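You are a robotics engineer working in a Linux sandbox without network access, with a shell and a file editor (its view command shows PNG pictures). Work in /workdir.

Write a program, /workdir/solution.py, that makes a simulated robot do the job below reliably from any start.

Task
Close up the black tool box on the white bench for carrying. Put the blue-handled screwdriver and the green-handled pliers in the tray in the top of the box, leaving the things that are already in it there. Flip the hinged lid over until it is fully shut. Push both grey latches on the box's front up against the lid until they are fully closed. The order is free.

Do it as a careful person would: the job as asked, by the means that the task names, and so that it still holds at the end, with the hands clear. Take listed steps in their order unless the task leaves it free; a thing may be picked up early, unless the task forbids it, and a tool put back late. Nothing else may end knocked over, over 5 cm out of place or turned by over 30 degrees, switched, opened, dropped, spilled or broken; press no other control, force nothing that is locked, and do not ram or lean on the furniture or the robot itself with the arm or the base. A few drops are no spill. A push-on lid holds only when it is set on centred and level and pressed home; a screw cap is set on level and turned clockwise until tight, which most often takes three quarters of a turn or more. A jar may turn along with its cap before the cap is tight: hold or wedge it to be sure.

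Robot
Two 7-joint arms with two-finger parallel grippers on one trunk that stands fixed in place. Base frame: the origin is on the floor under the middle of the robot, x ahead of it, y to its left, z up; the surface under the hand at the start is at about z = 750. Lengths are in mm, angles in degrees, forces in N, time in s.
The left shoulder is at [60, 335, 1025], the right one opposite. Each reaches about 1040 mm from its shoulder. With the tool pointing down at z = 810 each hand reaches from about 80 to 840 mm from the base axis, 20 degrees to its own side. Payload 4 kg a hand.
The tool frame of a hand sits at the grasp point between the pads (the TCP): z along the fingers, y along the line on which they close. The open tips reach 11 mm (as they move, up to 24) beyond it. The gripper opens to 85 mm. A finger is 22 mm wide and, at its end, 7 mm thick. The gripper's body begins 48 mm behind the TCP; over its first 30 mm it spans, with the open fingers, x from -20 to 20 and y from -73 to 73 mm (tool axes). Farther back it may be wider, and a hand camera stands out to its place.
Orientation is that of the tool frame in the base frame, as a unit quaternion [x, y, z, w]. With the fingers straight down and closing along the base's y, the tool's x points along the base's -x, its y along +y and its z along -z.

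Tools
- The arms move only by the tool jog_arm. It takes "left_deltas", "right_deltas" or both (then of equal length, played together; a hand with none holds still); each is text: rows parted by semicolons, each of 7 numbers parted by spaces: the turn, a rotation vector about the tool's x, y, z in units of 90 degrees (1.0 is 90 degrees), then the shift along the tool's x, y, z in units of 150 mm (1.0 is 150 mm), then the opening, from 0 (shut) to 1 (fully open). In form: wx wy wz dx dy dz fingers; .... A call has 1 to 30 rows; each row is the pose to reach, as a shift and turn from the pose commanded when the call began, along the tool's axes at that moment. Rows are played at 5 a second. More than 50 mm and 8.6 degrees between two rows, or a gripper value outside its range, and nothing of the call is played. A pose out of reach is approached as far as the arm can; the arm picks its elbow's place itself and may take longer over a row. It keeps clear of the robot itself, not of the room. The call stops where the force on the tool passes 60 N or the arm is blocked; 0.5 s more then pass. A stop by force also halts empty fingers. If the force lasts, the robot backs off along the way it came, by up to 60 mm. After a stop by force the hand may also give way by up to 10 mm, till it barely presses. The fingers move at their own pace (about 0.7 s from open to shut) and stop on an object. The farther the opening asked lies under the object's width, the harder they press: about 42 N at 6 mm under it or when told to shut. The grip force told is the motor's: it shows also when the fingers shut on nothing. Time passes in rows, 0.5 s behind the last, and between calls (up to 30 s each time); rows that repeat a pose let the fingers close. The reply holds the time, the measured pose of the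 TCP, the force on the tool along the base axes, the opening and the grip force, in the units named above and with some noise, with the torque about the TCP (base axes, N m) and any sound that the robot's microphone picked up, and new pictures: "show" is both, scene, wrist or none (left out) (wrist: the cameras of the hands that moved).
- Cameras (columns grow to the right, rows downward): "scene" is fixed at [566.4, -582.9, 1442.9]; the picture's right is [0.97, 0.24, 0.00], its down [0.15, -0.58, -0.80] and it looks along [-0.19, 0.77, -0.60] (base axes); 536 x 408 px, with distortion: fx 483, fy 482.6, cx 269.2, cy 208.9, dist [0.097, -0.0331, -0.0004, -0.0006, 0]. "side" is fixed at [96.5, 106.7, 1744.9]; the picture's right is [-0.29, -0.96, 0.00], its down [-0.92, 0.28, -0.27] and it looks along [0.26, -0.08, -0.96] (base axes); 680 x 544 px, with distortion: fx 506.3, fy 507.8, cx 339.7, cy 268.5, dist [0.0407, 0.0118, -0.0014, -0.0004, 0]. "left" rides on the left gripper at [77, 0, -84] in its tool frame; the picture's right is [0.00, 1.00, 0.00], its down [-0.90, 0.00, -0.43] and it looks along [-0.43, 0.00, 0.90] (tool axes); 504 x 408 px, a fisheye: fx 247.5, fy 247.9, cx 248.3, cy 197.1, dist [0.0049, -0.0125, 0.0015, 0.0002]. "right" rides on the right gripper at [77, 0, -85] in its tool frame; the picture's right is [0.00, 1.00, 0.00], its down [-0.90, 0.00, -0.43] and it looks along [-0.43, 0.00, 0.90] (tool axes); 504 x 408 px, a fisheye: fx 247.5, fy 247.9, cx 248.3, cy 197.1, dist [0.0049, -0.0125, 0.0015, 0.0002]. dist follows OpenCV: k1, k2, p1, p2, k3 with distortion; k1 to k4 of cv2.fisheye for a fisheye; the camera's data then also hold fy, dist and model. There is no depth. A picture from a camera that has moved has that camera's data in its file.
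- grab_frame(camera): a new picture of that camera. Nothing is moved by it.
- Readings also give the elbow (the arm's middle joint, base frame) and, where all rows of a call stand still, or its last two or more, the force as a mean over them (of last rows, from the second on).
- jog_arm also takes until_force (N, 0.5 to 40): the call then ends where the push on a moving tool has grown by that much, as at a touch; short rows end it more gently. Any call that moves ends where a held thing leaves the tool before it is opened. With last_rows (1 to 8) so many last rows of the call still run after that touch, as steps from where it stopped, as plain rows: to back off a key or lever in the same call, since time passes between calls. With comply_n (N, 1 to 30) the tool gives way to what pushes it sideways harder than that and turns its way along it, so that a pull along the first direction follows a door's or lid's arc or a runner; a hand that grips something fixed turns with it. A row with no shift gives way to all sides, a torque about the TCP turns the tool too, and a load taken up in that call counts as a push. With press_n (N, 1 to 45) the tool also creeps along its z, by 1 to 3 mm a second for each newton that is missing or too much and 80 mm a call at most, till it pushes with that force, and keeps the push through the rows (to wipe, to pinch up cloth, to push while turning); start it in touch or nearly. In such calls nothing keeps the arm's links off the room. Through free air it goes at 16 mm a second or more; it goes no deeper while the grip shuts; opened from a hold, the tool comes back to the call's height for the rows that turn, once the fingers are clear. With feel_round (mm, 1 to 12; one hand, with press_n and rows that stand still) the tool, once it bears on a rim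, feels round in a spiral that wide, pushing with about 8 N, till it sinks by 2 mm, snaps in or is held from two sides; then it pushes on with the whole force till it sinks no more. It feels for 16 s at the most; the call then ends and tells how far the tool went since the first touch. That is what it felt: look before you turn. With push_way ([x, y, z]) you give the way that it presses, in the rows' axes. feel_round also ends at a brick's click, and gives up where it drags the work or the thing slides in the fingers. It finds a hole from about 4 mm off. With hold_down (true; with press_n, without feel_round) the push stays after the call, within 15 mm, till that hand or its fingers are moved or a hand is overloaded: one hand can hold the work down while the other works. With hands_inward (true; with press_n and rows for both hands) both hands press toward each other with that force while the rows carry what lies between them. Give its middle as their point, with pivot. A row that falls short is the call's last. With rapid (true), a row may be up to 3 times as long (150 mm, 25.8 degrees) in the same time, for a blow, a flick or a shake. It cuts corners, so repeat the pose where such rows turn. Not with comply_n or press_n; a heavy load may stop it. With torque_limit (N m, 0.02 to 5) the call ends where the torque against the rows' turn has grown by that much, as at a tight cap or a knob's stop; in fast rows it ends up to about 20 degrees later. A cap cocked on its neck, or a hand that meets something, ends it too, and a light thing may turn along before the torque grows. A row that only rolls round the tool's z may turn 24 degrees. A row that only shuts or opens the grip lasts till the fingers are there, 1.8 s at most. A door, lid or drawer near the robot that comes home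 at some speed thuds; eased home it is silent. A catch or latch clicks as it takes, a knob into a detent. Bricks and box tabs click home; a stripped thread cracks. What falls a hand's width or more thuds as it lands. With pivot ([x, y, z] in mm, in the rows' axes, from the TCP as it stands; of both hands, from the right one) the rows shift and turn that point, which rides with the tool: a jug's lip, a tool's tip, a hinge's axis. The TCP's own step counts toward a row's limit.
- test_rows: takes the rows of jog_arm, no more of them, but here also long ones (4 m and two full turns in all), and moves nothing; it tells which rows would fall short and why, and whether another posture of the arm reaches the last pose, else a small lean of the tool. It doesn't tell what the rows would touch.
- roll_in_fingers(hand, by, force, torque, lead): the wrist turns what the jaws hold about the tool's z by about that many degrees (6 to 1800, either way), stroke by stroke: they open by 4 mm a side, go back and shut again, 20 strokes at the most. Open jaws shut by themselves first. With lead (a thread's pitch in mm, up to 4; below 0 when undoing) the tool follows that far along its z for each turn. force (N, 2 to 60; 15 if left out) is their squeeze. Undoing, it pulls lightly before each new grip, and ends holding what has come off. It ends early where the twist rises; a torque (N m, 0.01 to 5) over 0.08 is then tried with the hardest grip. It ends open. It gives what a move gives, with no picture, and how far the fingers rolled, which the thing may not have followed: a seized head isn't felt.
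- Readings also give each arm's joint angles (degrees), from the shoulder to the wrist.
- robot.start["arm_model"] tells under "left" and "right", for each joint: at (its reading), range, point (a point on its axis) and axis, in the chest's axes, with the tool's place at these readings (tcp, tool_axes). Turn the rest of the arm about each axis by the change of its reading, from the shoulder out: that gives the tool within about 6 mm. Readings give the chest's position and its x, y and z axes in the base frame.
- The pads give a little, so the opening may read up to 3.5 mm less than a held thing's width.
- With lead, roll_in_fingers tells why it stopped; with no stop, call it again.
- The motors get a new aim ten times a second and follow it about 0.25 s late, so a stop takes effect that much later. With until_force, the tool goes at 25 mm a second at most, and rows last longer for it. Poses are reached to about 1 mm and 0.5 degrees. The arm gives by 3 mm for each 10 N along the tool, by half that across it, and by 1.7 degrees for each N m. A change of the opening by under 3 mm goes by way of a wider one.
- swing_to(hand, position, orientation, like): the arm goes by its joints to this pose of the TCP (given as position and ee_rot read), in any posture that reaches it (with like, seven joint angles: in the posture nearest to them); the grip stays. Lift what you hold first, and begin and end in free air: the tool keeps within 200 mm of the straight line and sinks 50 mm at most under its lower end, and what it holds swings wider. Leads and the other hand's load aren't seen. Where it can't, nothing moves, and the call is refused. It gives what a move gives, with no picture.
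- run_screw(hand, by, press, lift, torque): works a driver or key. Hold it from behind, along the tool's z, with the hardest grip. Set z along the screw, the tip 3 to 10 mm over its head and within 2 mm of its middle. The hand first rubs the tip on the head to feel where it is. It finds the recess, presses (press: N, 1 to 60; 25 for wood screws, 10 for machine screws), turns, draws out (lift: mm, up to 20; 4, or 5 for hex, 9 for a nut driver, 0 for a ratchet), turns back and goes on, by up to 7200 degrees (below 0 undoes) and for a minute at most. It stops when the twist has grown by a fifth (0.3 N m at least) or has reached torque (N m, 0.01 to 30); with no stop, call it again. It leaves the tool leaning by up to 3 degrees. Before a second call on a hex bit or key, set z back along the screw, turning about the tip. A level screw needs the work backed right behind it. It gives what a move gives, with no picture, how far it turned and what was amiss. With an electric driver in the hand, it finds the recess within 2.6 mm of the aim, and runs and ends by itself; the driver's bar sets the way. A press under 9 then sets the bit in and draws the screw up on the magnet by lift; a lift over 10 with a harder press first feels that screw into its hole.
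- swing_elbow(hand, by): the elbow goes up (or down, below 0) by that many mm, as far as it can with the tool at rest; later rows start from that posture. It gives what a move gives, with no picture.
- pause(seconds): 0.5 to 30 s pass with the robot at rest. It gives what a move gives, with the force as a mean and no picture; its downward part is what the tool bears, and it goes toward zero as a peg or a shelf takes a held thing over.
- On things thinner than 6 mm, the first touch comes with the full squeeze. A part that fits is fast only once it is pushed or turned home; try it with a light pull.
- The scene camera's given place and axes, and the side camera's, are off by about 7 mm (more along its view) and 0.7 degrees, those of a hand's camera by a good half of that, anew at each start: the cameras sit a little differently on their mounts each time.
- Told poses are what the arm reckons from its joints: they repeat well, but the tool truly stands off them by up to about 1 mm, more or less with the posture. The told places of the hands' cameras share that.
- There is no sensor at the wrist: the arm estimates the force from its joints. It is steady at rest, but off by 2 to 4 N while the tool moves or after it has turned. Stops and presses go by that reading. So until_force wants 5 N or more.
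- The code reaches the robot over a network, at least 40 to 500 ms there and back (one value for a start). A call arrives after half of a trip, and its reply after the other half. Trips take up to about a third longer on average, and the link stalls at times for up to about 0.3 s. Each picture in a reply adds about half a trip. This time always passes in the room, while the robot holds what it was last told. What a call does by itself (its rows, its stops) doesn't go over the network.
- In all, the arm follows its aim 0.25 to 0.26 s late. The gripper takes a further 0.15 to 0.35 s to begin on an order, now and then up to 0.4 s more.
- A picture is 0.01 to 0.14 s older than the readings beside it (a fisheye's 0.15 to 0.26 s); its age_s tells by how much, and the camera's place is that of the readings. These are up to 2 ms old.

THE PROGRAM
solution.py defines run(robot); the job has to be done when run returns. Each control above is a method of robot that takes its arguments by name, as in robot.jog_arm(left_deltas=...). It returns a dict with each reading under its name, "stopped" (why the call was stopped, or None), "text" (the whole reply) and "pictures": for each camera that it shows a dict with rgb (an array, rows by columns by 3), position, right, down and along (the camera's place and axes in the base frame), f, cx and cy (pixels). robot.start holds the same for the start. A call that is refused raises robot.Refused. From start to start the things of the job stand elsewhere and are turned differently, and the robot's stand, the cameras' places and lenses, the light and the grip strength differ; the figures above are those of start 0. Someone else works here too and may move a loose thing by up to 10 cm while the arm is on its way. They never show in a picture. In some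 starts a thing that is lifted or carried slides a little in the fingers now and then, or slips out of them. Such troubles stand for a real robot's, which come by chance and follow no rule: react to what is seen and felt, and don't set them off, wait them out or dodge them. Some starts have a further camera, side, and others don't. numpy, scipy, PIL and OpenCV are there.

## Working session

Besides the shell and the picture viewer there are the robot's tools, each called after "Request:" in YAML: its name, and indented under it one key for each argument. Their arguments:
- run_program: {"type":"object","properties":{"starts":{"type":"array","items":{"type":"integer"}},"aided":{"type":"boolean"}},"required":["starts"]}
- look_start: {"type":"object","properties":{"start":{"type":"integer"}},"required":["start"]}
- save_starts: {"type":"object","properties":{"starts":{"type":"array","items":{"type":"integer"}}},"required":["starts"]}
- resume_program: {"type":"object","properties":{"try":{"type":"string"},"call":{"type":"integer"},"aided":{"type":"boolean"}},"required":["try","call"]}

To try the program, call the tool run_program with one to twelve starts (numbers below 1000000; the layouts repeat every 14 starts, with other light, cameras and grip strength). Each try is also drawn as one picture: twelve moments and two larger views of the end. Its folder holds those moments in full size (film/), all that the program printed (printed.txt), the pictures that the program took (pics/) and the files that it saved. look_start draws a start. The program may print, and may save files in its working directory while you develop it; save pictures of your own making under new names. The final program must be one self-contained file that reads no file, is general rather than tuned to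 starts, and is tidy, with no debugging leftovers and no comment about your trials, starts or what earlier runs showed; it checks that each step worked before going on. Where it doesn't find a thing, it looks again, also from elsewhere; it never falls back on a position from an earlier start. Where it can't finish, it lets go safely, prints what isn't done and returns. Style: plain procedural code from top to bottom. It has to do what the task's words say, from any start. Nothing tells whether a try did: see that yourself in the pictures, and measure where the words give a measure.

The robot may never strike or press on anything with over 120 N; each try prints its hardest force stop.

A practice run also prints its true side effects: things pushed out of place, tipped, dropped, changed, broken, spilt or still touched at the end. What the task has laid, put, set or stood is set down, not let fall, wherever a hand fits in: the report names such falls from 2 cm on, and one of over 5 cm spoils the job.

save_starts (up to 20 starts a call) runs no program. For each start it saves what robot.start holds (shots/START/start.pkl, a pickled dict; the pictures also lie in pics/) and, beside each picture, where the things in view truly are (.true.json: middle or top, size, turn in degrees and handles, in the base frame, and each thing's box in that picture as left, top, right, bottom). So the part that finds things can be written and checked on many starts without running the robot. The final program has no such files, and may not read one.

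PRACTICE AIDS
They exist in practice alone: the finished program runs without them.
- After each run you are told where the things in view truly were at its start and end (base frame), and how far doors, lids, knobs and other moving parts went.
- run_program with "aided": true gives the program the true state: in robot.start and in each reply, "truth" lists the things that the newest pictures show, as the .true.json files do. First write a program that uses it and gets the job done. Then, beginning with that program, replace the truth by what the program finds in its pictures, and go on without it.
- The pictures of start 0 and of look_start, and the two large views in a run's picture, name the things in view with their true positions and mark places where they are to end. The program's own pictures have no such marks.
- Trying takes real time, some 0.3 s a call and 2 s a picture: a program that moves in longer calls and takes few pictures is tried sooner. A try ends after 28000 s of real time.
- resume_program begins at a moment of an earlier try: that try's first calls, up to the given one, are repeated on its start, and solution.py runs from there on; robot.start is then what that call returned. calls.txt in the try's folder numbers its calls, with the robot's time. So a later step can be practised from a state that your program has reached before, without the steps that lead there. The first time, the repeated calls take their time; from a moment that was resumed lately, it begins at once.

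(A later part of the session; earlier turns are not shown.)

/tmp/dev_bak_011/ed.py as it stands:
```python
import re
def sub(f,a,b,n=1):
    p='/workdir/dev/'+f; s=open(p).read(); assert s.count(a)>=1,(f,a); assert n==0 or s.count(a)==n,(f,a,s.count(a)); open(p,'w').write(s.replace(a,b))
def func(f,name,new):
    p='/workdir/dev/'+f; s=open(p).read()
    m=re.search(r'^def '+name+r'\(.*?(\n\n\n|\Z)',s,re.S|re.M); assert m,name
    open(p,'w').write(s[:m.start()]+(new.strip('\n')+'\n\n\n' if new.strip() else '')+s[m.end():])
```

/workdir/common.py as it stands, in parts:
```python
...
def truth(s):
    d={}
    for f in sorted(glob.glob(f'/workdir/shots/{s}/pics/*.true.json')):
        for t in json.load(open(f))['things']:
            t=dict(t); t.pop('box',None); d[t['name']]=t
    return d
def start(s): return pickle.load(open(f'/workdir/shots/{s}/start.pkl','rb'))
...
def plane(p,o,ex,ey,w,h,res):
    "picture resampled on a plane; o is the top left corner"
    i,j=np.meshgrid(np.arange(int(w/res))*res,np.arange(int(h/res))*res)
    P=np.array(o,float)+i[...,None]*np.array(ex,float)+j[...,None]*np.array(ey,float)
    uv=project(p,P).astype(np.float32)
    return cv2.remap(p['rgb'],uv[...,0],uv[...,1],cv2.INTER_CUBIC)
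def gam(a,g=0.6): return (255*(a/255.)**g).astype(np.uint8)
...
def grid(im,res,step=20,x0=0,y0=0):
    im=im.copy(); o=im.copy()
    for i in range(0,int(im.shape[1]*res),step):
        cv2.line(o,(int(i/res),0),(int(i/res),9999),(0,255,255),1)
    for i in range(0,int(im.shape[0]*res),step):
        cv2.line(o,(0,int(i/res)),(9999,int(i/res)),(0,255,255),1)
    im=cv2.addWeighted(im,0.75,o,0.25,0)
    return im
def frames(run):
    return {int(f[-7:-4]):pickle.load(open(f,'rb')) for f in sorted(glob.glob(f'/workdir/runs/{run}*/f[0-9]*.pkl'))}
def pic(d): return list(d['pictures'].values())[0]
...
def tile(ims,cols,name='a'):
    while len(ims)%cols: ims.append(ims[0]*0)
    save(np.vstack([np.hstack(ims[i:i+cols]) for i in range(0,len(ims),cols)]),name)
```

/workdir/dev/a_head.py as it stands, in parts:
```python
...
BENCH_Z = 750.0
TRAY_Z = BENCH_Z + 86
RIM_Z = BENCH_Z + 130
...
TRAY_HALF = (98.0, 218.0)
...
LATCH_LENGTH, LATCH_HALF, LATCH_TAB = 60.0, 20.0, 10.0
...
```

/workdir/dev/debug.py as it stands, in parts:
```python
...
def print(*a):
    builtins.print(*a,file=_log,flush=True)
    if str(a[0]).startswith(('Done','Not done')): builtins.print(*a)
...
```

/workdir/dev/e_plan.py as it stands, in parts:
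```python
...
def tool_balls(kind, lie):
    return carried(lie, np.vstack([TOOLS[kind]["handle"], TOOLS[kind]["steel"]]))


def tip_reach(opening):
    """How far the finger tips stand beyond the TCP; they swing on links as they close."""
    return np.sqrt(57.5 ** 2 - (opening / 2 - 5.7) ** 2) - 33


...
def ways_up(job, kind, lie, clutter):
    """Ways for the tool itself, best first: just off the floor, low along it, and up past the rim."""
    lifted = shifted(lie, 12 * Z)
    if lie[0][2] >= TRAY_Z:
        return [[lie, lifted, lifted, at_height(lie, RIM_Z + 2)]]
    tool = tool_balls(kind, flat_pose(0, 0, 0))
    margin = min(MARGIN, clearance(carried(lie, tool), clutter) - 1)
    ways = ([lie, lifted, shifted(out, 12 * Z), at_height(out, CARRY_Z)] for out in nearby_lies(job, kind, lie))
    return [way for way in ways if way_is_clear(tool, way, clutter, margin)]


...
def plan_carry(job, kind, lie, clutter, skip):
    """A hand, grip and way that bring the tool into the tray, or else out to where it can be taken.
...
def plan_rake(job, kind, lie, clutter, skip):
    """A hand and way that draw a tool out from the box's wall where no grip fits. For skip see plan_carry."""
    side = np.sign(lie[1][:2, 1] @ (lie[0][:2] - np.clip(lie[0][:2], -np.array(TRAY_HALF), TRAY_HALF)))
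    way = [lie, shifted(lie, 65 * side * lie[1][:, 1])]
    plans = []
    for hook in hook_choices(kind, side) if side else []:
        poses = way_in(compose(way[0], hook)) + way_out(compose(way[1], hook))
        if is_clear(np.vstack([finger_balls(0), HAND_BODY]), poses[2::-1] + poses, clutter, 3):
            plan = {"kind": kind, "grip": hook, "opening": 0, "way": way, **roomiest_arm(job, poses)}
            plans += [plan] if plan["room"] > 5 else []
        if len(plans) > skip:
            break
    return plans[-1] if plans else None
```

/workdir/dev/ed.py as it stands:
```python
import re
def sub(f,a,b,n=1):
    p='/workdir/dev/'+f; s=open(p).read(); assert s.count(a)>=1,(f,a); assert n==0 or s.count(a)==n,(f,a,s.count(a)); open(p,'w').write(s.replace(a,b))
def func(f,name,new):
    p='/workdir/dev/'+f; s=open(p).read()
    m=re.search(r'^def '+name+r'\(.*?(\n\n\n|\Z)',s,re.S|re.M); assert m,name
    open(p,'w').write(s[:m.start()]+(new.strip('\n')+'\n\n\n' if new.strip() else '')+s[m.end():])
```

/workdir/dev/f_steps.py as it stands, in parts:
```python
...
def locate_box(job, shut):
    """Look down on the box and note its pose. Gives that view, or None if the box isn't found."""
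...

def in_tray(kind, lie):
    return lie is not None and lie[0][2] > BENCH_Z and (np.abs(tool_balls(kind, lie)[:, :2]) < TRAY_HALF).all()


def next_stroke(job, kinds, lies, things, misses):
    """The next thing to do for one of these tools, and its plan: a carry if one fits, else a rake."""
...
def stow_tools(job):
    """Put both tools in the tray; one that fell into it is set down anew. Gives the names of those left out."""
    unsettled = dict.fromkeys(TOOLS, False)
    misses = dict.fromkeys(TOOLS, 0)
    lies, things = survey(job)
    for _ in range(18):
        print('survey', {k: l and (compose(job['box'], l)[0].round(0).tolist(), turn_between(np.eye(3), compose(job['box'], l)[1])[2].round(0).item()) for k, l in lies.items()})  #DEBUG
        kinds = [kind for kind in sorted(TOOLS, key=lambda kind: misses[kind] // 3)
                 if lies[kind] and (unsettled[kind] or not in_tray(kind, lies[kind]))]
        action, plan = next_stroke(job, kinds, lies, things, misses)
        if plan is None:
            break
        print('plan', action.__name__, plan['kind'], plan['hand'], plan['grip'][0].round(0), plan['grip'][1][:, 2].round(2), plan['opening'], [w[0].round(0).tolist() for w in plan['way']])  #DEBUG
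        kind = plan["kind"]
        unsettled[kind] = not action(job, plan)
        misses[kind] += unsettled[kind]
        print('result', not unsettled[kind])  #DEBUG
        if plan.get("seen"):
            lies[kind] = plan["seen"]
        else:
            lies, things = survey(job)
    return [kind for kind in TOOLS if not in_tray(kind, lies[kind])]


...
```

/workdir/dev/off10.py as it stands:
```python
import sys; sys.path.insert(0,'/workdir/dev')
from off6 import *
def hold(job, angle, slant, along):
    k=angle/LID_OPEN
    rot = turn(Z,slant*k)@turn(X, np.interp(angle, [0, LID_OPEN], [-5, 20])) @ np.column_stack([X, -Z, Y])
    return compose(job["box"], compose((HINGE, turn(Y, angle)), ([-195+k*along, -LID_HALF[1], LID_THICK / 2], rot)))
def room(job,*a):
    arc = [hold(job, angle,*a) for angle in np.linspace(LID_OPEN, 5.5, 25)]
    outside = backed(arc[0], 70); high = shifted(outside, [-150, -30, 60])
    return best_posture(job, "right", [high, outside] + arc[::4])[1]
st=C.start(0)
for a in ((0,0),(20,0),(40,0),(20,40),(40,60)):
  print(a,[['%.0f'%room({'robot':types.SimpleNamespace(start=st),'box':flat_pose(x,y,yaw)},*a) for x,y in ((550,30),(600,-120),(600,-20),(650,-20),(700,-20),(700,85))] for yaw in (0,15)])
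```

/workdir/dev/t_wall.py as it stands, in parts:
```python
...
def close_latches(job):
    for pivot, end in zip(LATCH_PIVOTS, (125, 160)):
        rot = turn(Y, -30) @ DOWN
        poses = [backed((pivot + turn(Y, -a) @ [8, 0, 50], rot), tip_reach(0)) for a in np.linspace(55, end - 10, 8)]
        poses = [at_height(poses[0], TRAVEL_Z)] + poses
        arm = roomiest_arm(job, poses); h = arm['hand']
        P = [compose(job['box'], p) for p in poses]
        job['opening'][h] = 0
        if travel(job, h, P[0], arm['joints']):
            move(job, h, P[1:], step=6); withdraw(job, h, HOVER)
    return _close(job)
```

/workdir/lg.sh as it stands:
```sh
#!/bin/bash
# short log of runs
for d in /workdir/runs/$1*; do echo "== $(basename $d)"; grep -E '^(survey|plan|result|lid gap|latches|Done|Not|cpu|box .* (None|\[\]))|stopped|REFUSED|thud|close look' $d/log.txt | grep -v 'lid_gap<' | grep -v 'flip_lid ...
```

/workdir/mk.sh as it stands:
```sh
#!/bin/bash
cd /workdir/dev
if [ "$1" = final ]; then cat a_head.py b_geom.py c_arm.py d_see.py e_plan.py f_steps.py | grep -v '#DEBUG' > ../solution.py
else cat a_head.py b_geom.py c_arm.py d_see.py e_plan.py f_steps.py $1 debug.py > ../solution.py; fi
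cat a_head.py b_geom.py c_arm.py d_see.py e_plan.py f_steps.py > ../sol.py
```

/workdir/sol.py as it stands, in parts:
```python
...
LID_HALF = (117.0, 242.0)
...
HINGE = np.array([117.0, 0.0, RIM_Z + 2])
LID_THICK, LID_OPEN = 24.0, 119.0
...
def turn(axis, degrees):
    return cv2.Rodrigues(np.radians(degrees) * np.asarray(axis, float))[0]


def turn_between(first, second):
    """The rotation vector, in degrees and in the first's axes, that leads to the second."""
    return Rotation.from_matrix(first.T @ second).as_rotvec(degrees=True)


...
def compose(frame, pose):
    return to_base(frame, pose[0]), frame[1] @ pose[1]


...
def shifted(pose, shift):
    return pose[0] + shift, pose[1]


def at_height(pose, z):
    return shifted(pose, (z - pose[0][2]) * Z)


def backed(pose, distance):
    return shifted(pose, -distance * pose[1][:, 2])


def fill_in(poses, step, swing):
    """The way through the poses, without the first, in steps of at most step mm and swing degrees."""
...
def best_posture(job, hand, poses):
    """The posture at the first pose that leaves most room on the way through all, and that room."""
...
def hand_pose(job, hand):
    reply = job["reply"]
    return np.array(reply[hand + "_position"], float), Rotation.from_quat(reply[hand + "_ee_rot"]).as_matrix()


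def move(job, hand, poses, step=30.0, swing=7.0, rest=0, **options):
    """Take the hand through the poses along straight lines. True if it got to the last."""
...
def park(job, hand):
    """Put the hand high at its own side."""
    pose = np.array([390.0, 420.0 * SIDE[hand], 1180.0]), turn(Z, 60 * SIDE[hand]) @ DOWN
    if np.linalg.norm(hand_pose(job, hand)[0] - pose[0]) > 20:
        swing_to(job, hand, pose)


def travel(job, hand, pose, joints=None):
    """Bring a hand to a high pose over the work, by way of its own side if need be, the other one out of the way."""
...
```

```bash
cd /workdir; sed -i 's/turn(Z,slant\*k)/turn(Z,slant*(2*k-1))/; s/for a in ((0,0),(20,0),(40,0),(20,40),(40,60))/for a in ((10,0),(20,0),(30,0))/' dev/off10.py; python3 dev/off10.py | tr -d "'"; sed -i 's/\[-5, 20\]/[-5, 20+slant\/2]/' dev/off10.py;  python3 dev/off10.py | tr -d "'"
```

```text
(10, 0) [[29, 1, 23, 1, -inf, -inf], [-inf, -inf, -inf, -inf, -inf, -inf]]
(20, 0) [[25, 14, 22, 14, -inf, 1], [9, -inf, -inf, -inf, -inf, -inf]]
(30, 0) [[16, 13, 19, 15, -inf, 8], [9, -inf, -inf, -inf, -inf, -inf]]
(10, 0) [[28, 20, 25, 17, -inf, -inf], [10, -inf, -inf, -inf, -inf, -inf]]
(20, 0) [[25, 24, 28, 24, 17, 22], [23, -inf, 4, -inf, -inf, -inf]]
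(30, 0) [[16, 25, 29, 25, 21, 24], [23, -inf, 12, -inf, -inf, -inf]]
```

```bash
cd /workdir; cat > /tmp/e5.py <<'E'
import sys; sys.path.insert(0,'/workdir/dev')
from ed import *
func('f_steps.py','lid_hold','''
def lid_hold(job, angle, slant):
    """The right hand's pose astride the end of the lid at this angle. A slant brings the wrist nearer the robot."""
    share = angle / LID_OPEN
    rot = turn(Z, slant * (2 * share - 1)) @ turn(X, (25 + slant / 2) * share - 5) @ np.column_stack([X, -Z, Y])
    return compose(job["box"], compose((HINGE, turn(Y, angle)), ([-195, -LID_HALF[1], LID_THICK / 2], rot)))
''')
func('f_steps.py','flip_lid','''
def flip_lid(job):
    """Take the lid's end loosely between the fingers, lead it over and down, and slip out from under it."""
    for slant in (0, 10, 20):
        arc = [lid_hold(job, angle, slant) for angle in np.linspace(LID_OPEN, 5.5, 25)]
        outside = backed(arc[0], 70)
        high = shifted(outside, [-150, -30, 60])
        joints, room = best_posture(job, "right", [high, outside] + arc[::4])
        if room > 8:
            break
    park(job, "right")
    job["opening"]["right"] = 70
    if not travel(job, "right", high, joints):
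        return
    if move(job, "right", [outside]):
        if move(job, "right", arc[:1], step=5, until_force=10):
            set_fingers(job, "right", 44 + slant / 4)
            move(job, "right", arc[1:], step=12)
        move(job, "right", [backed(hand_pose(job, "right"), 70)], step=5)
    move(job, "right", [at_height(shifted(hand_pose(job, "right"), -40 * Y), high[0][2])])
    park(job, "right")
''')
E
python3 /tmp/e5.py; cat > dev/t_slant.py <<'E'
_lh = lid_hold
def lid_hold(job, angle, slant): return _lh(job, angle, 20)
_sf = set_fingers
def set_fingers(job, hand, opening): return _sf(job, hand, 49 if opening == 44 else opening)
def stow_tools(job):
    locate_box(job, shut=False); return []
E
./mk.sh t_slant.py
```

```text
(no output)
```

Request:
run_program:
  starts: [10]
  aided: true

```text
start 10: the program ran to its end; ended at 127 s after 44 calls; force stops 0; side effects: none; picture: runs/015_start10/film.png
truly, at the start (base frame, mm): blue screwdriver middle [362.0, 20.0, 762.0], turned 103.0 degrees; tool box tray top [602.0, -20.0, 836.0], turned 90.0 degrees; green pliers middle [384.0, -144.0, 756.0], turned -172.0 degrees; tool box lid middle [790.0, -20.0, 975.0], turned to 119.0 degrees (shut 0.0, open 119.0); left tool box latch middle [450.0, -170.0, 860.0], turned to 75.4 degrees (shut 0.0, open 165.0); right tool box latch middle [450.0, 130.0, 860.0], turned to 75.4 degrees (shut 0.0, open 165.0); marking crayon middle [544.0, 29.0, 843.0], turned 96.0 degrees; steel bracket middle [668.0, 100.0, 844.0], turned 90.0 degrees; tool tray middle [602.0, -20.0, 847.0], turned 90.0 degrees; wooden stirring stick middle [460.0, 335.0, 753.0], turned 2.0 degrees; open tool box middle [600.0, -20.0, 815.0], turned 90.0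 degrees; measuring jug middle [635.0, 390.0, 822.0], turned -30.0 degrees
truly, at the end (base frame, mm): blue screwdriver middle [362.0, 20.0, 762.0], turned 103.0 degrees; tool box tray top [602.0, -21.0, 836.0], turned 90.0 degrees; green pliers middle [384.0, -144.0, 756.0], turned -172.0 degrees; tool box lid middle [599.0, -21.0, 902.0], turned to -0.0 degrees (shut 0.0, open 119.0); left tool box latch middle [483.0, -170.0, 885.0], turned to 0.0 degrees (shut 0.0, open 165.0); right tool box latch middle [483.0, 130.0, 885.0], turned to 0.1 degrees (shut 0.0, open 165.0); water spray trigger middle [629.0, 520.0, 930.0], turned to -0.0 degrees (shut 0.0, open 20.0); kitchen scale middle [380.0, 460.0, 759.0], turned 90.0 degrees; kitchen scale tare button middle [466.0, 515.0, 769.0], slid to -0.0 (shut 0.0, open 2.0); pale coir ply middle [365.0, -379.0, 752.0], its own corners [[196.0, -315.0, 752.0], [199.0, -414.0, 752.0], [532.0, -476.0, 752.0], [537.0, -293.0, 752.0]], 100% lying open; long coir sheet middle [375.0, -379.0, 751.0], its own corners [[176.0, -314.0, 751.0], [178.0, -414.0, 751.0], [572.0, -476.0, 751.0], [579.0, -296.0, 751.0]], 100% lying open; measuring jug middle [635.0, 390.0, 822.0], turned -30.0 degrees; wooden stirring stick middle [460.0, 335.0, 753.0], turned 2.0 degrees
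truly, parts that move: tool box lid turns from 0 (shut) to 119 (open) degrees: 119 at the start, -0 to 119 on the way, -0 at the end; left tool box latch turns from 0 (shut) to 165 (open) degrees: 75.4 at the start, 0 to 76 on the way, 0 at the end; right tool box latch turns from 0 (shut) to 165 (open) degrees: 75.4 at the start, 0.1 to 76.1 on the way, 0.1 at the end; water spray trigger turns from 0 (shut) to 20 (open) degrees: -0 at the start, -0 to -0 on the way, -0 at the end; kitchen scale tare button slides from 0 (shut) to 2 (open) mm: -0 at the start, -0 to -0 on the way, -0 at the end
Done: both tools are in the tray, the lid is shut and both latches are closed.
```

```bash
cd /workdir; grep -E 'flip_lid|^lid|^latch' runs/015_start10/log.txt | sed 's/\.0\b//g' | cut -c1-170
```

```text
  #5 swing park<flip_lid r t11 p[389.6, -420.3, 1179.7] F[-2 0 -0] o85.1 q[-13 4 3 78 -0 98 136] 
  #6 swing travel<flip_lid r t22 p[628.8, -350.4, 1105.4] F[-2 0 -2] o85.1 q[-54 45 -30 99 -80 72 -75] 
  #7 jog_a flip_lid<shut_lid r t24 p[778.3, -320.6, 1045.3] F[-2 2 -2] o70.3 q[-38 62 -28 74 -80 66 -82] 
  #8 jog_a flip_lid<shut_lid r t27 p[819.7, -264.8, 1046.5] F[-0 -2 0] o69.9 q[-31 64 -29 69 -83 60 -83] 
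  #9 jog_a set_fingers<flip_lid r t29 p[819.6, -264.9, 1046.4] F[0 -2 0] o49.2 q[-31 64 -29 69 -83 60 -83] 
  #10 jog_a flip_lid<shut_lid r t35 p[593.1, -263.3, 1036.1] F[2 0 -1] o49.6 q[-46 61 -36 87 -59 80 -4] 
  #11 jog_a flip_lid<shut_lid r t40 p[521, -262.8, 915.4] F[3 -1 8] o49.2 q[-58 68 -40 107 -54 58 57] 
  #12 jog_a flip_lid<shut_lid r t43 p[500.1, -329.8, 919.1] F[4 -1 0] o49.2 q[-63 66 -36 103 -48 67 53]  heard: thud
  #13 jog_a flip_lid<shut_lid r t45 p[499.7, -370.2, 1105.8] F[5 -2 0] o49.2 q[-69 46 -41 96 -52 83 32] 
  #14 swing park<flip_lid r t51 p[390.1, -420.9, 1179.7] F[2 -1 1] o49.2 q[-22 5 -7 77 1 98 135] like[-15 4 0 78 -0 98 135]
lid gap 1.683219244700581
latches [77, 76]
latches [0, 76]
latches [0, 0]
```

```bash
cd /workdir; cat > dev/t_drop.py <<'E'
# dev test: let each tool fall once on its way
_lead = lead; _done = set()
def lead(job, plan, way, **o):
    k, h = plan['kind'], plan['hand']
    if k in _done or plan['way'][-1][0][2] < 800 or 'until_force' not in o: return _lead(job, plan, way, **o)
    _done.add(k)
    rng = np.random.default_rng(int(job['robot'].start['pictures']['left']['rgb'].sum()) + len(k))
    x = rng.uniform(-190, -60)
    lie = min(fill_in(way, 5, 3), key=lambda w: abs(w[0][0] - x))
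    print('plan drop at', lie[0].round(), turn_between(np.eye(3), lie[1]).round())
    _lead(job, plan, [way[0], lie])
    set_fingers(job, h, 45); set_fingers(job, h, 0)
    return False
E
./mk.sh t_drop.py
```

```text
(no output)
```

Request:
run_program:
  starts: [9,7,2,11]
  aided: true

```text
start 9: the program ran to its end; ended at 638 s after 237 calls; force stops 0; side effects: none; picture: runs/016_start9/film.png
truly, at the start (base frame, mm): blue screwdriver middle [320.0, 67.0, 762.0], turned -4.0 degrees; tool box tray top [540.0, 23.0, 836.0], turned 90.0 degrees; green pliers middle [306.0, -94.0, 756.0], turned 133.0 degrees; tool box lid middle [728.0, 23.0, 975.0], turned to 119.0 degrees (shut 0.0, open 119.0); left tool box latch middle [388.0, -127.0, 860.0], turned to 75.4 degrees (shut 0.0, open 165.0); right tool box latch middle [388.0, 173.0, 860.0], turned to 75.4 degrees (shut 0.0, open 165.0); marking crayon middle [482.0, 72.0, 843.0], turned 96.0 degrees; steel bracket middle [606.0, 143.0, 844.0], turned 90.0 degrees; tool tray middle [540.0, 23.0, 847.0], turned 90.0 degrees; pale coir ply middle [365.0, -379.0, 752.0], its own corners [[196.0, -315.0, 752.0], [199.0, -414.0, 752.0], [532.0, -476.0, 752.0], [537.0, -293.0, 752.0]], 100% lying open; long coir sheet middle [375.0, -379.0, 751.0], its own corners [[176.0, -314.0, 751.0], [178.0, -414.0, 751.0], [572.0, -476.0, 751.0], [579.0, -296.0, 751.0]], 100% lying open; wooden stirring stick middle [460.0, 335.0, 753.0], turned 2.0 degrees; open tool box middle [538.0, 23.0, 815.0], turned 90.0 degrees; tiny coir wisp middle [216.0, -298.0, 754.0]; water spray trigger middle [629.0, 520.0, 930.0], turned to -0.0 degrees (shut 0.0, open 20.0); measuring jug middle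 [635.0, 390.0, 822.0], turned -30.0 degrees
truly, at the end (base frame, mm): blue screwdriver middle [536.0, 131.0, 848.0], turned 91.0 degrees; tool box tray top [540.0, 22.0, 836.0], turned 90.0 degrees; green pliers middle [534.0, -83.0, 842.0], turned -89.0 degrees; tool box lid middle [538.0, 22.0, 902.0], turned to -0.0 degrees (shut 0.0, open 119.0); left tool box latch middle [412.0, -128.0, 818.0], turned to 165.0 degrees (shut 0.0, open 165.0); right tool box latch middle [421.0, 172.0, 885.0], turned to 0.1 degrees (shut 0.0, open 165.0); water spray trigger middle [629.0, 520.0, 930.0], turned to -0.0 degrees (shut 0.0, open 20.0); kitchen scale middle [380.0, 460.0, 759.0], turned 90.0 degrees; kitchen scale tare button middle [466.0, 515.0, 769.0], slid to -0.0 (shut 0.0, open 2.0); pale coir ply middle [365.0, -379.0, 752.0], its own corners [[196.0, -315.0, 752.0], [199.0, -414.0, 752.0], [532.0, -476.0, 752.0], [537.0, -293.0, 752.0]], 100% lying open; long coir sheet middle [375.0, -379.0, 751.0], its own corners [[176.0, -314.0, 751.0], [178.0, -414.0, 751.0], [572.0, -476.0, 751.0], [579.0, -296.0, 751.0]], 100% lying open; measuring jug middle [635.0, 390.0, 822.0], turned -30.0 degrees; wooden stirring stick middle [460.0, 335.0, 753.0], turned 2.0 degrees
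truly, parts that move: tool box lid turns from 0 (shut) to 119 (open) degrees: 119 at the start, -0 to 119 on the way, -0 at the end; left tool box latch turns from 0 (shut) to 165 (open) degrees: 75.4 at the start, 75.4 to 165 on the way, 165 at the end; right tool box latch turns from 0 (shut) to 165 (open) degrees: 75.4 at the start, 0.1 to 76.4 on the way, 0.1 at the end; water spray trigger turns from 0 (shut) to 20 (open) degrees: -0 at the start, -0 to -0 on the way, -0 at the end; kitchen scale tare button slides from 0 (shut) to 2 (open) mm: -0 at the start, -0 to -0 on the way, -0 at the end
Not done: the tools are in the tray and the lid is shut, but the latches aren't both seen closed.

start 7: the program ran to its end; ended at 302 s after 103 calls; force stops 0; side effects: green pliers was let fall 3 cm into its place; picture: runs/016_start7/film.png
truly, at the start (base frame, mm): blue screwdriver middle [314.0, 110.0, 762.0], turned 8.0 degrees; tool box tray top [570.0, 30.0, 836.0], turned 90.0 degrees; green pliers middle [323.0, -30.0, 756.0], turned 180.0 degrees; tool box lid middle [758.0, 30.0, 975.0], turned to 119.0 degrees (shut 0.0, open 119.0); left tool box latch middle [418.0, -120.0, 860.0], turned to 75.4 degrees (shut 0.0, open 165.0); right tool box latch middle [418.0, 180.0, 860.0], turned to 75.4 degrees (shut 0.0, open 165.0); tool tray middle [570.0, 30.0, 847.0], turned 90.0 degrees; marking crayon middle [512.0, 79.0, 843.0], turned 96.0 degrees; open tool box middle [568.0, 30.0, 815.0], turned 90.0 degrees; steel bracket middle [636.0, 150.0, 844.0], turned 90.0 degrees; long coir sheet middle [375.0, -329.0, 751.0], its own corners [[176.0, -264.0, 751.0], [178.0, -364.0, 751.0], [572.0, -426.0, 751.0], [579.0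, -246.0, 751.0]], 100% lying open; pale coir ply middle [365.0, -329.0, 752.0], its own corners [[196.0, -265.0, 752.0], [199.0, -364.0, 752.0], [532.0, -426.0, 752.0], [537.0, -243.0, 752.0]], 100% lying open; tiny coir wisp middle [216.0, -248.0, 754.0]; wooden stirring stick middle [460.0, 385.0, 753.0], turned 2.0 degrees
truly, at the end (base frame, mm): blue screwdriver middle [570.0, -81.0, 848.0], turned -90.0 degrees; tool box tray top [566.0, 30.0, 836.0], turned 89.0 degrees; green pliers middle [469.0, -61.0, 878.0], turned 86.0 degrees; tool box lid middle [758.0, 30.0, 975.0], turned to 119.0 degrees (shut 0.0, open 119.0); left tool box latch middle [418.0, -120.0, 860.0], turned to 75.5 degrees (shut 0.0, open 165.0); right tool box latch middle [418.0, 180.0, 860.0], turned to 75.5 degrees (shut 0.0, open 165.0); water spray trigger middle [629.0, 570.0, 930.0], turned to -0.0 degrees (shut 0.0, open 20.0); kitchen scale middle [380.0, 510.0, 759.0], turned 90.0 degrees; wooden stirring stick middle [460.0, 385.0, 753.0], turned 2.0 degrees; measuring jug middle [635.0, 440.0, 822.0], turned -30.0 degrees; pale coir ply middle [365.0, -329.0, 752.0], its own corners [[196.0, -265.0, 752.0], [199.0, -364.0, 752.0], [532.0, -426.0, 752.0], [537.0, -243.0, 752.0]], 100% lying open; long coir sheet middle [375.0, -329.0, 751.0], its own corners [[176.0, -264.0, 751.0], [178.0, -364.0, 751.0], [572.0, -426.0, 751.0], [579.0, -246.0, 751.0]], 100% lying open; kitchen scale tare button middle [466.0, 565.0, 769.0], slid to -0.0 (shut 0.0, open 2.0)
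truly, parts that move: tool box lid turns from 0 (shut) to 119 (open) degrees: 119 at the start, 119 to 119 on the way, 119 at the end; left tool box latch turns from 0 (shut) to 165 (open) degrees: 75.4 at the start, 75.4 to 75.5 on the way, 75.5 at the end; right tool box latch turns from 0 (shut) to 165 (open) degrees: 75.4 at the start, 75.4 to 75.5 on the way, 75.5 at the end; water spray trigger turns from 0 (shut) to 20 (open) degrees: -0 at the start, -0 to -0 on the way, -0 at the end; kitchen scale tare button slides from 0 (shut) to 2 (open) mm: -0 at the start, -0 to -0 on the way, -0 at the end
Not done: the pliers didn't get into the tray; lid and latches are left open.

start 2: the program ran to its end; ended at 414 s after 163 calls; force stops 0; side effects: none; picture: runs/016_start2/film.png
truly, at the start (base frame, mm): blue screwdriver middle [315.0, 269.0, 762.0], turned 97.0 degrees; tool box tray top [540.0, 33.0, 836.0], turned 90.0 degrees; green pliers middle [305.0, -46.0, 756.0], turned 169.0 degrees; tool box lid middle [728.0, 33.0, 975.0], turned to 119.0 degrees (shut 0.0, open 119.0); left tool box latch middle [388.0, -117.0, 860.0], turned to 75.4 degrees (shut 0.0, open 165.0); right tool box latch middle [388.0, 183.0, 860.0], turned to 75.4 degrees (shut 0.0, open 165.0); tool tray middle [540.0, 33.0, 847.0], turned 90.0 degrees; marking crayon middle [482.0, 82.0, 843.0], turned 96.0 degrees; steel bracket middle [606.0, 153.0, 844.0], turned 90.0 degrees; open tool box middle [538.0, 33.0, 815.0], turned 90.0 degrees; wooden stirring stick middle [460.0, 335.0, 753.0], turned 2.0 degrees; measuring jug middle [635.0, 390.0, 822.0], turned -30.0 degrees; water spray trigger middle [629.0, 520.0, 930.0], turned to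 -0.0 degrees (shut 0.0, open 20.0)
truly, at the end (base frame, mm): blue screwdriver middle [541.0, 126.0, 848.0], turned 91.0 degrees; tool box tray top [540.0, 33.0, 836.0], turned 90.0 degrees; green pliers middle [539.0, -70.0, 842.0], turned 90.0 degrees; tool box lid middle [538.0, 32.0, 902.0], turned to -0.0 degrees (shut 0.0, open 119.0); left tool box latch middle [422.0, -118.0, 885.0], turned to -0.0 degrees (shut 0.0, open 165.0); right tool box latch middle [421.0, 182.0, 885.0], turned to 0.1 degrees (shut 0.0, open 165.0); water spray trigger middle [629.0, 520.0, 930.0], turned to -0.0 degrees (shut 0.0, open 20.0); kitchen scale middle [380.0, 460.0, 759.0], turned 90.0 degrees; kitchen scale tare button middle [466.0, 515.0, 769.0], slid to -0.0 (shut 0.0, open 2.0); pale coir ply middle [365.0, -379.0, 752.0], its own corners [[196.0, -315.0, 752.0], [199.0, -414.0, 752.0], [532.0, -476.0, 752.0], [537.0, -293.0, 752.0]], 100% lying open; long coir sheet middle [375.0, -379.0, 751.0], its own corners [[176.0, -314.0, 751.0], [178.0, -414.0, 751.0], [572.0, -476.0, 751.0], [579.0, -296.0, 751.0]], 100% lying open; measuring jug middle [635.0, 390.0, 822.0], turned -30.0 degrees; wooden stirring stick middle [460.0, 335.0, 753.0], turned 2.0 degrees
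truly, parts that move: tool box lid turns from 0 (shut) to 119 (open) degrees: 119 at the start, -0 to 119 on the way, -0 at the end; left tool box latch turns from 0 (shut) to 165 (open) degrees: 75.4 at the start, -0 to 76.1 on the way, -0 at the end; right tool box latch turns from 0 (shut) to 165 (open) degrees: 75.4 at the start, 0.1 to 76.3 on the way, 0.1 at the end; water spray trigger turns from 0 (shut) to 20 (open) degrees: -0 at the start, -0 to -0 on the way, -0 at the end; kitchen scale tare button slides from 0 (shut) to 2 (open) mm: -0 at the start, -0 to -0 on the way, -0 at the end
Done: both tools are in the tray, the lid is shut and both latches are closed.

start 11: the program ran to its end; ended at 483 s after 167 calls; force stops 0; side effects: blue screwdriver was let fall 5 cm into its place; picture: runs/016_start11/film.png
truly, at the start (base frame, mm): blue screwdriver middle [304.0, 113.0, 762.0], turned 165.0 degrees; tool box tray top [540.0, 69.0, 836.0], turned 90.0 degrees; green pliers middle [331.0, -45.0, 756.0], turned -89.0 degrees; tool box lid middle [728.0, 69.0, 975.0], turned to 119.0 degrees (shut 0.0, open 119.0); left tool box latch middle [388.0, -81.0, 860.0], turned to 75.4 degrees (shut 0.0, open 165.0); right tool box latch middle [388.0, 219.0, 860.0], turned to 75.4 degrees (shut 0.0, open 165.0); tool tray middle [540.0, 69.0, 847.0], turned 90.0 degrees; marking crayon middle [482.0, 118.0, 843.0], turned 96.0 degrees; open tool box middle [538.0, 69.0, 815.0], turned 90.0 degrees; steel bracket middle [606.0, 189.0, 844.0], turned 90.0 degrees; long coir sheet middle [375.0, -329.0, 751.0], its own corners [[176.0, -264.0, 751.0], [178.0, -364.0, 751.0], [572.0, -426.0, 751.0], [579.0, -246.0, 751.0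]], 100% lying open; pale coir ply middle [365.0, -329.0, 752.0], its own corners [[196.0, -265.0, 752.0], [199.0, -364.0, 752.0], [532.0, -426.0, 752.0], [537.0, -243.0, 752.0]], 100% lying open
truly, at the end (base frame, mm): blue screwdriver middle [468.0, 163.0, 848.0], turned 95.0 degrees; tool box tray top [540.0, 69.0, 836.0], turned 90.0 degrees; green pliers middle [550.0, -37.0, 842.0], turned -91.0 degrees; tool box lid middle [538.0, 69.0, 902.0], turned to -0.0 degrees (shut 0.0, open 119.0); left tool box latch middle [403.0, -81.0, 821.0], turned to 150.2 degrees (shut 0.0, open 165.0); right tool box latch middle [421.0, 219.0, 885.0], turned to 0.1 degrees (shut 0.0, open 165.0); kitchen scale middle [380.0, 510.0, 759.0], turned 90.0 degrees; wooden stirring stick middle [460.0, 385.0, 753.0], turned 2.0 degrees; measuring jug middle [635.0, 440.0, 822.0], turned -30.0 degrees; pale coir ply middle [365.0, -329.0, 752.0], its own corners [[196.0, -265.0, 752.0], [199.0, -364.0, 752.0], [532.0, -426.0, 752.0], [537.0, -243.0, 752.0]], 100% lying open; long coir sheet middle [375.0, -329.0, 751.0], its own corners [[176.0, -264.0, 751.0], [178.0, -364.0, 751.0], [572.0, -426.0, 751.0], [579.0, -246.0, 751.0]], 100% lying open
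truly, parts that move: tool box lid turns from 0 (shut) to 119 (open) degrees: 119 at the start, -0 to 119 on the way, -0 at the end; left tool box latch turns from 0 (shut) to 165 (open) degrees: 75.4 at the start, 75.4 to 164.9 on the way, 150.2 at the end; right tool box latch turns from 0 (shut) to 165 (open) degrees: 75.4 at the start, 0.1 to 76.2 on the way, 0.1 at the end; water spray trigger turns from 0 (shut) to 20 (open) degrees: -0 at the start, -0 to -0 on the way, -0 at the end; kitchen scale tare button slides from 0 (shut) to 2 (open) mm: -0 at the start, -0 to -0 on the way, -0 at the end
Not done: the tools are in the tray and the lid is shut, but the latches aren't both seen closed.
```

```bash
cd /workdir; ./lg.sh 016 120 | grep -v -e 'close look' -e '^Not' -e '^cpu' -e '^latches' -e '^Done'
```

```text
== 016_start11
survey {'pliers': ([330, -45, 750], -91), 'screwdriver': ([304, 114, 750], 165)}
plan carry pliers left [11.  0. 26.] [ 0.5   0.   -0.87] 52 [[-206, -114, 750], [-206, -114, 762], [-217, -104, 762], [-
plan drop at [-152. -105.  910.] [ -0.  -0. -90.]
  #24 jog_a lead<carry l t58 p[383.3, -46.4, 936.1] F[1 -0 0] o45.1 q[13 25 -28 109 -24 32 72]  heard: thud
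result False
survey {'pliers': ([335, -40, 750], -100), 'screwdriver': ([304, 114, 750], 165)}
plan carry pliers left [11.  0. 26.] [ 0.5   0.   -0.87] 52 [[-202, -111, 750], [-202, -111, 762], [-223, -90, 762], [-2
result True
survey {'pliers': ([548, -35, 836], -91), 'screwdriver': ([304, 114, 750], 165)}
plan carry screwdriver left [-34.   0.  27.] [-0.26  0.   -0.97] 51 [[-237, 42, 750], [-237, 42, 762], [-222, 42, 762], 
plan drop at [-71.  87. 910.] [ 0.  0. 95.]
result False
survey {'pliers': ([549, -37, 836], -91), 'screwdriver': ([464, 163, 836], 98)}
lid gap 1.9832192447006491
== 016_start2
survey {'pliers': ([304, -45, 750], 169), 'screwdriver': ([316, 271, 750], 97)}
plan carry pliers left [22.  0. 26.] [ 0.  0. -1.] 52 [[-236, -77, 750], [-236, -77, 762], [-225, -66, 762], [-225, -66,
plan drop at [-107.  -85.  910.] [  0.   0. 170.]
result False
survey {'pliers': ([515, -29, 836], 148), 'screwdriver': ([316, 271, 750], 97)}
plan carry pliers right [22.  0. 26.] [ 0.  0. -1.] 52 [[-24, -61, 836], [-24, -61, 848], [-24, -61, 848], [-24, -61, 88
  #45 jog_a reach_for<carry r t116 p[493.8, -13.8, 868.3] F[1 0 1] o52.4 q[37 40 2 83 -2 57 -66]  stopped in row 15 (rig
result False
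survey {'pliers': ([515, -29, 836], 148), 'screwdriver': ([316, 271, 750], 96)}
plan carry pliers right [22.  0. 26.] [ 0.  0. -1.] 52 [[-23, -61, 836], [-23, -61, 848], [-23, -61, 848], [-23, -61, 88
result True
survey {'pliers': ([536, -72, 836], 90), 'screwdriver': ([316, 271, 750], 97)}
plan carry screwdriver right [-38.   0.  26.] [ 0.  0. -1.] 51 [[-224, 238, 750], [-224, 238, 762], [-224, 238, 762], [-
plan drop at [-104.  114.  910.] [  0.   0. 174.]
  #95 jog_a lead<carry r t227 p[474.4, 141.8, 936.1] F[1 -5 -0] o44.8 q[44 50 -13 51 10 80 -60]  heard: thud
result False
survey {'pliers': ([536, -72, 836], 90), 'screwdriver': ([473, 148, 836], 175)}
plan carry screwdriver left [-38.   0.  26.] [ 0.  0. -1.] 51 [[-68, 116, 836], [-68, 116, 848], [-68, 116, 848], [-68, 
result True
survey {'pliers': ([536, -72, 836], 90), 'screwdriver': ([537, 127, 836], 94)}
lid gap 1.5832192447005582
== 016_start7
survey {'pliers': ([324, -32, 750], -180), 'screwdriver': ([316, 108, 750], 7)}
plan carry pliers right [22.  0. 26.] [ 0.  0. -1.] 52 [[-246, -58, 750], [-246, -58, 762], [-246, -58, 762], [-246, -58
plan drop at [-97. -85. 910.] [ 0.  0. 90.]
result False
survey {'pliers': ([472, -74, 836], 74), 'screwdriver': ([316, 108, 750], 7)}
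plan carry screwdriver right [-38.   0.  26.] [ 0.  0. -1.] 51 [[-254, 79, 750], [-254, 79, 762], [-254, 79, 762], [-254
plan drop at [-119.  -20.  910.] [  0.   0. -86.]
  #47 jog_a lead<lead r t134 p[389.5, 88, 935.1] F[-4 4 -2] o0 q[56 35 8 78 -5 67 48]  heard: thud stopped in row 10 (ri
result False
survey {'pliers': ([472, -75, 836], 74), 'screwdriver': ([329, 83, 750], -81)}
plan carry screwdriver right [-38.   0.  26.] [ 0.  0. -1.] 51 [[-240, 55, 750], [-240, 55, 762], [-240, 55, 762], [-240
  #71 jog_a lead<lead r t192 p[323.6, 120, 936.2] F[0 2 -1] o0 q[58 34 -2 80 1 66 38]  heard: thud
result False
survey {'pliers': ([472, -72, 836], 76), 'screwdriver': ([308, 79, 750], -82)}
plan carry screwdriver right [-38.   0.  26.] [ 0.  0. -1.] 51 [[-263, 51, 750], [-263, 51, 762], [-252, 62, 762], [-252
result True
survey {'pliers': ([473, -75, 836], 73), 'screwdriver': ([569, -82, 836], -92)}
== 016_start9
survey {'pliers': ([303, -93, 750], 134), 'screwdriver': ([315, 67, 750], -5)}
plan carry pliers right [22.  0. 26.] [ 0.  0. -1.] 52 [[-233, -114, 750], [-233, -114, 762], [-233, -114, 762], [-233, 
plan drop at [-174. -111.  910.] [  0.   0. 100.]
result False
survey {'pliers': ([387, -75, 750], 73), 'screwdriver': ([315, 67, 750], -5)}
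plan carry screwdriver right [-38.   0.  26.] [ 0.  0. -1.] 51 [[-222, 48, 750], [-222, 48, 762], [-222, 48, 762], [-222
plan drop at [-87.  85. 910.] [  0.   0. 158.]
  #48 jog_a lead<carry r t110 p[486.1, 90.3, 935.9] F[0 3 1] o44.9 q[52 45 17 61 -12 76 -59]  heard: thud
result False
survey {'pliers': ([387, -75, 750], 73), 'screwdriver': ([497, 132, 836], 163)}
plan carry screwdriver left [-38.   0.  26.] [ 0.  0. -1.] 51 [[-39, 111, 836], [-39, 111, 848], [-39, 111, 848], [-39, 
  #75 jog_a lower<carry l t177 p[537.5, 90.1, 873.2] F[-4 -2 3] o24.8 q[17 41 -17 82 13 59 52]  stopped in row 12 (left 
result True
survey {'pliers': ([387, -74, 750], 73), 'screwdriver': ([529, 133, 836], 95)}
plan rake pliers left [-35.   7.  27.] [ 0.   -0.47 -0.88] 0 [[-151, -94, 750], [-213, -74, 750]]
result True
survey {'pliers': ([358, -66, 750], 29), 'screwdriver': ([528, 133, 836], 97)}
plan carry pliers left [-52.   0.  23.] [ 0.26  0.   -0.97] 83 [[-179, -87, 750], [-179, -87, 762], [-200, -108, 762], [
  #123 jog_a lead<lead l t309 p[442.2, -44.8, 933.1] F[1 0 2] o6.5 q[17 33 -40 95 28 46 -15]  heard: thud stopped in row
result False
survey {'pliers': ([356, -65, 750], 99), 'screwdriver': ([528, 133, 836], 97)}
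plan carry pliers right [22.  2. 27.] [ 0.   -0.1  -0.99] 52 [[-179, -86, 750], [-179, -86, 762], [-200, -65, 762], [-20
result True
survey {'pliers': ([530, -83, 836], -90), 'screwdriver': ([529, 133, 836], 96)}
lid gap 1.9832192447006491
```

```bash
cd /workdir; for s in 9 11; do grep -E 'raise_latch|^latches' runs/016_start$s/log.txt | sed 's/\.0\b//g' | cut -c1-170 | head -17; done
```

```text
latches [161, 73]
  #177 swing travel<raise_latch l t469 p[343.4, -128.6, 1009.7] F[0 2 3] o70.7 q[67 27 -11 86 38 65 87] 
  #178 jog_a raise_latch<close_latches l t470 p[342.9, -127.5, 904.5] F[0 -2 2] o63.9 q[69 34 -9 96 45 52 75] 
  #179 jog_a raise_latch<close_latches l t476 p[399.1, -127.1, 808] F[1 1 1] o63.9 q[66 45 -3 96 52 39 71] 
  #180 jog_a raise_latch<close_latches l t477 p[399, -127.1, 808] F[1 1 0] o38.8 q[66 45 -3 96 52 39 71] 
  #181 jog_a raise_latch<close_latches l t484 p[365.8, -128.5, 876.5] F[0 2 -2] o38.8 q[67 38 -7 96 47 48 74] 
  #182 jog_a raise_latch<close_latches l t486 p[365.8, -128.5, 876.2] F[0 2 -2] o63.9 q[67 38 -7 96 47 48 74] 
  #183 jog_a withdraw<raise_latch l t488 p[310.1, -128.3, 970.9] F[0 1 -1] o63.9 q[71 29 -11 92 41 62 78] 
  #184 jog_a withdraw<raise_latch l t489 p[310.7, -128.2, 1010.1] F[2 1 -1] o63.9 q[70 26 -13 88 39 67 83] 
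latches [161, 73]
  #190 swing travel<raise_latch l t507 p[342.8, -127.8, 1009.7] F[0 -2 0] o63.9 q[66 27 -12 86 38 65 87] 
  #191 jog_a raise_latch<close_latches l t508 p[343.1, -127.5, 904.4] F[0 1 -0] o63.9 q[68 35 -9 96 45 52 75] 
  #192 jog_a raise_latch<close_latches l t513 p[398.4, -126.8, 808.2] F[2 -0 1] o63.9 q[66 45 -3 96 52 39 70] 
  #193 jog_a raise_latch<close_latches l t515 p[398.1, -126.7, 807.9] F[2 -0 2] o38.8 q[66 45 -3 96 52 39 70] 
  #194 jog_a raise_latch<close_latches l t521 p[366.3, -128.1, 876.1] F[-0 -0 -0] o38.8 q[67 38 -7 96 47 48 74] 
  #195 jog_a raise_latch<close_latches l t523 p[366.4, -128, 876.1] F[-2 0 0] o63.9 q[67 38 -7 96 47 48 74] 
  #196 jog_a withdraw<raise_latch l t526 p[311.4, -127.8, 972.1] F[3 -0 -1] o63.9 q[70 28 -12 92 41 62 79] 
latches [162, 73]
  #107 swing travel<raise_latch l t307 p[343.9, -80.2, 1009.5] F[-0 2 -3] o38.9 q[63 22 -13 96 39 61 87] 
  #108 jog_a raise_latch<close_latches l t308 p[344, -79.9, 903.8] F[0 0 -3] o64 q[67 30 -8 105 47 47 73] 
  #109 jog_a raise_latch<close_latches l t314 p[400.4, -80.8, 809.1] F[-0 -0 -0] o64 q[65 42 -1 106 58 34 64] 
  #110 jog_a raise_latch<close_latches l t316 p[400.2, -80.8, 809.1] F[-0 -0 0] o38.9 q[65 42 -1 106 58 34 64] 
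  #111 jog_a raise_latch<close_latches l t322 p[366.4, -80, 875.7] F[-0 0 -2] o38.9 q[65 33 -7 105 51 43 72] 
  #112 jog_a raise_latch<close_latches l t324 p[366.2, -80, 875.7] F[-0 -0 -1] o64 q[65 33 -7 105 51 43 72] 
  #113 jog_a withdraw<raise_latch l t327 p[310.6, -79.6, 971.4] F[1 -0 1] o64 q[67 23 -13 101 42 58 78] 
  #114 jog_a withdraw<raise_latch l t328 p[310.9, -78.7, 1009.7] F[1 0 -0] o64 q[66 20 -14 98 39 63 83] 
latches [160, 74]
  #120 swing travel<raise_latch l t346 p[342.2, -79.9, 1009.9] F[1 1 1] o64 q[63 22 -14 96 40 62 86] 
  #121 jog_a raise_latch<close_latches l t348 p[341.1, -79.9, 904.4] F[0 1 0] o64 q[66 29 -9 105 48 47 73] 
  #122 jog_a raise_latch<close_latches l t353 p[396.2, -81.1, 808.4] F[0 0 -0] o64 q[65 41 -1 106 58 33 65] 
  #123 jog_a raise_latch<close_latches l t355 p[396.2, -81.1, 808.7] F[1 -1 -0] o38.9 q[65 41 -1 106 57 34 65] 
  #124 jog_a raise_latch<close_latches l t361 p[366.8, -79.9, 875.9] F[-0 0 -1] o38.9 q[65 33 -6 106 51 42 71] 
  #125 jog_a raise_latch<close_latches l t363 p[366.8, -80, 875.9] F[0 -0 -1] o64 q[65 33 -6 106 51 42 71] 
  #126 jog_a withdraw<raise_latch l t366 p[311.1, -78.3, 971.3] F[0 -0 -1] o64 q[68 23 -12 102 42 57 78] 
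```

```bash
cd /workdir; for f in runs/00[89]*/log.txt runs/014_start4/log.txt; do if grep -q raise_latch $f; then echo $f; grep -E 'raise_latch|^latches' $f | sed -E 's/.* (F\[[^]]*\]) (o[0-9.]+) .*/\2/' | tr '\n' ' '; echo; fi; done; grep -n 'LATCH_HALF' runs/008_start18/solution.py | grep -v '^.*flanks' | cut -c1-150; python3 - <<'E'
import common as C, numpy as np
print(C.truth(0)['left tool box latch'])
F=C.frames('016_start9'); n=[k for k in F if k>170][:1]+list(F)[-1:]
ims=[]
for k,y,z in ((n[0],172,860),(n[0],-128,815)):
    ims.append(C.grid(C.gam(C.plane(C.pic(F[k]),(345,y-40,z),(0,1,0),(1,0,0),80,90,0.25)),0.25,10))
C.tile(ims,2)
E
```

```text
runs/008_start14/log.txt
latches [122, 149] o0.0 o64.0 o64.0 o39.2 o39.2 o64.4 o64.4 o64.4 latches [78, 149] latches [0, 149] o0.0 o64.0 o64.0 o38.8 o39.2 o64.4 o64.4 o64.4 latches [0, 88] latches [0, 0] 
runs/008_start18/log.txt
latches [122, 152] o0.0 o63.9 o63.9 o39.3 o39.6 o64.5 o64.5 o64.5 latches [77, 152] latches [0, 152] o0.0 o64.5 o64.5 o38.7 o38.7 o63.9 o63.9 o63.9 latches [0, 74] latches [0, 0] 
runs/008_start19/log.txt
latches [119, 150] o0.0 o64.5 o64.5 o38.7 o38.7 o63.9 o63.9 o63.9 latches [62, 149] latches [0, 150] o0.0 o64.5 o64.5 o39.3 o39.6 o64.5 o64.5 o64.5 latches [0, 68] latches [0, 0] 
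runs/014_start4/log.txt
latches [77, 112] latches [0, 113] o0.0 o64.0 o64.0 o39.2 o39.2 o64.0 o64.0 o64.0 latches [0, 82] latches [0, 0] 
31:LATCH_LENGTH, LATCH_HALF, LATCH_TAB = 60.0, 20.0, 10.0
441:    by_latch = ((np.abs(np.abs(latch[..., 1]) - LATCH_PIVOTS[1][1]) < LATCH_HALF + 3)
569:                        (-9, -LATCH_HALF, 0), (9, LATCH_HALF, LATCH_LENGTH)) for pivot in LATCH_PIVOTS]
944:    job["opening"][hand] = 2 * LATCH_HALF + 24
947:            set_fingers(job, hand, 2 * LATCH_HALF - 1.5)
949:            set_fingers(job, hand, 2 * LATCH_HALF + 24)
{'name': 'left tool box latch', 'centre': [388.0, -65.0, 860.0], 'handles': [[361.0, -65.0, 860.0]], 'moves': 'turns', 'axis': [0.0, -1.0, 0.0], 'pivot': [421.0, -65.0, 851.0], 'now': 75.4, 'shut_open': [0.0, 165.0]}
```

View /workdir/pics/a.png

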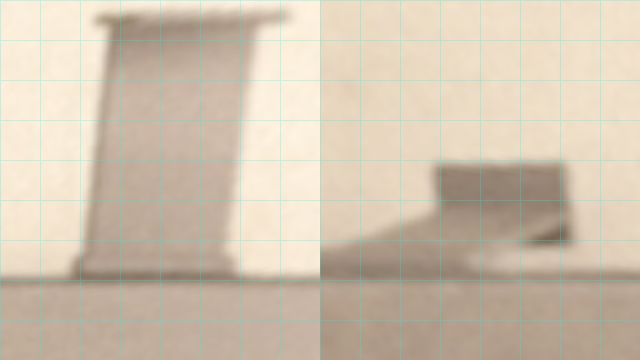

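```bash
cd /workdir; cat > /tmp/e6.py <<'E'
import sys; sys.path.insert(0,'/workdir/dev')
from ed import *
sub('a_head.py','LATCH_LENGTH, LATCH_HALF, LATCH_TAB = 60.0, 20.0, 10.0','LATCH_LENGTH, LATCH_HALF, LATCH_TAB, LATCH_PINCH = 60.0, 20.0, 10.0, 33.0')
sub('f_steps.py','set_fingers(job, hand, 2 * LATCH_HALF - 1.5)','set_fingers(job, hand, LATCH_PINCH)')
sub('e_plan.py','''    """A hand and way that draw a tool out from the box's wall where no grip fits. For skip see plan_carry."""
    side = np.sign(lie[1][:2, 1] @ (lie[0][:2] - np.clip(lie[0][:2], -np.array(TRAY_HALF), TRAY_HALF)))
''','''    """A hand and way that draw a tool out from the box's wall, or in from its rim. For skip see plan_carry."""
    if in_tray(kind, lie):
        return None
    core = np.array(TRAY_HALF) - 40
    side = np.sign(lie[1][:2, 1] @ (lie[0][:2] - np.clip(lie[0][:2], -core, core)))
    if lie[0][2] >= TRAY_Z:
        lie, side = at_height(lie, RIM_Z), -side
''')
sub('e_plan.py',"poses[2::-1] + poses, clutter, 3):","poses[2::-1] + poses, clutter, margin):")
sub('e_plan.py','''    if lie[0][2] >= TRAY_Z:
        lie, side = at_height(lie, RIM_Z), -side
''','''    margin = 3
    if lie[0][2] >= TRAY_Z:
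        lie, side, margin = at_height(lie, RIM_Z), -side, 1
''')
func('f_steps.py','in_tray','')
sub('e_plan.py','def tip_reach(opening):','''def in_tray(kind, lie):
    return lie is not None and lie[0][2] > BENCH_Z and (np.abs(tool_balls(kind, lie)[:, :2]) < TRAY_HALF).all()


def tip_reach(opening):''')
sub('f_steps.py','''        unsettled[kind] = not action(job, plan)
        misses[kind] += unsettled[kind]
        print('result', not unsettled[kind])  #DEBUG
''','''        worked = action(job, plan)
        unsettled[kind] = action is rake or not worked
        misses[kind] += not worked
        print('result', worked)  #DEBUG
''')
E
python3 /tmp/e6.py; sed -i 's/x = rng.uniform(-190, -60)/x = rng.uniform(-102, -92) if k == "pliers" else rng.uniform(-100, -85)/' dev/t_drop.py
cat dev/t_drop.py > dev/t_drop2.py; sed -n '/^_close = /,$p' dev/t_wall.py | sed 's/(125, 160)/(175, 175)/' >> dev/t_drop2.py; ./mk.sh t_drop2.py
```

```text
(no output)
```

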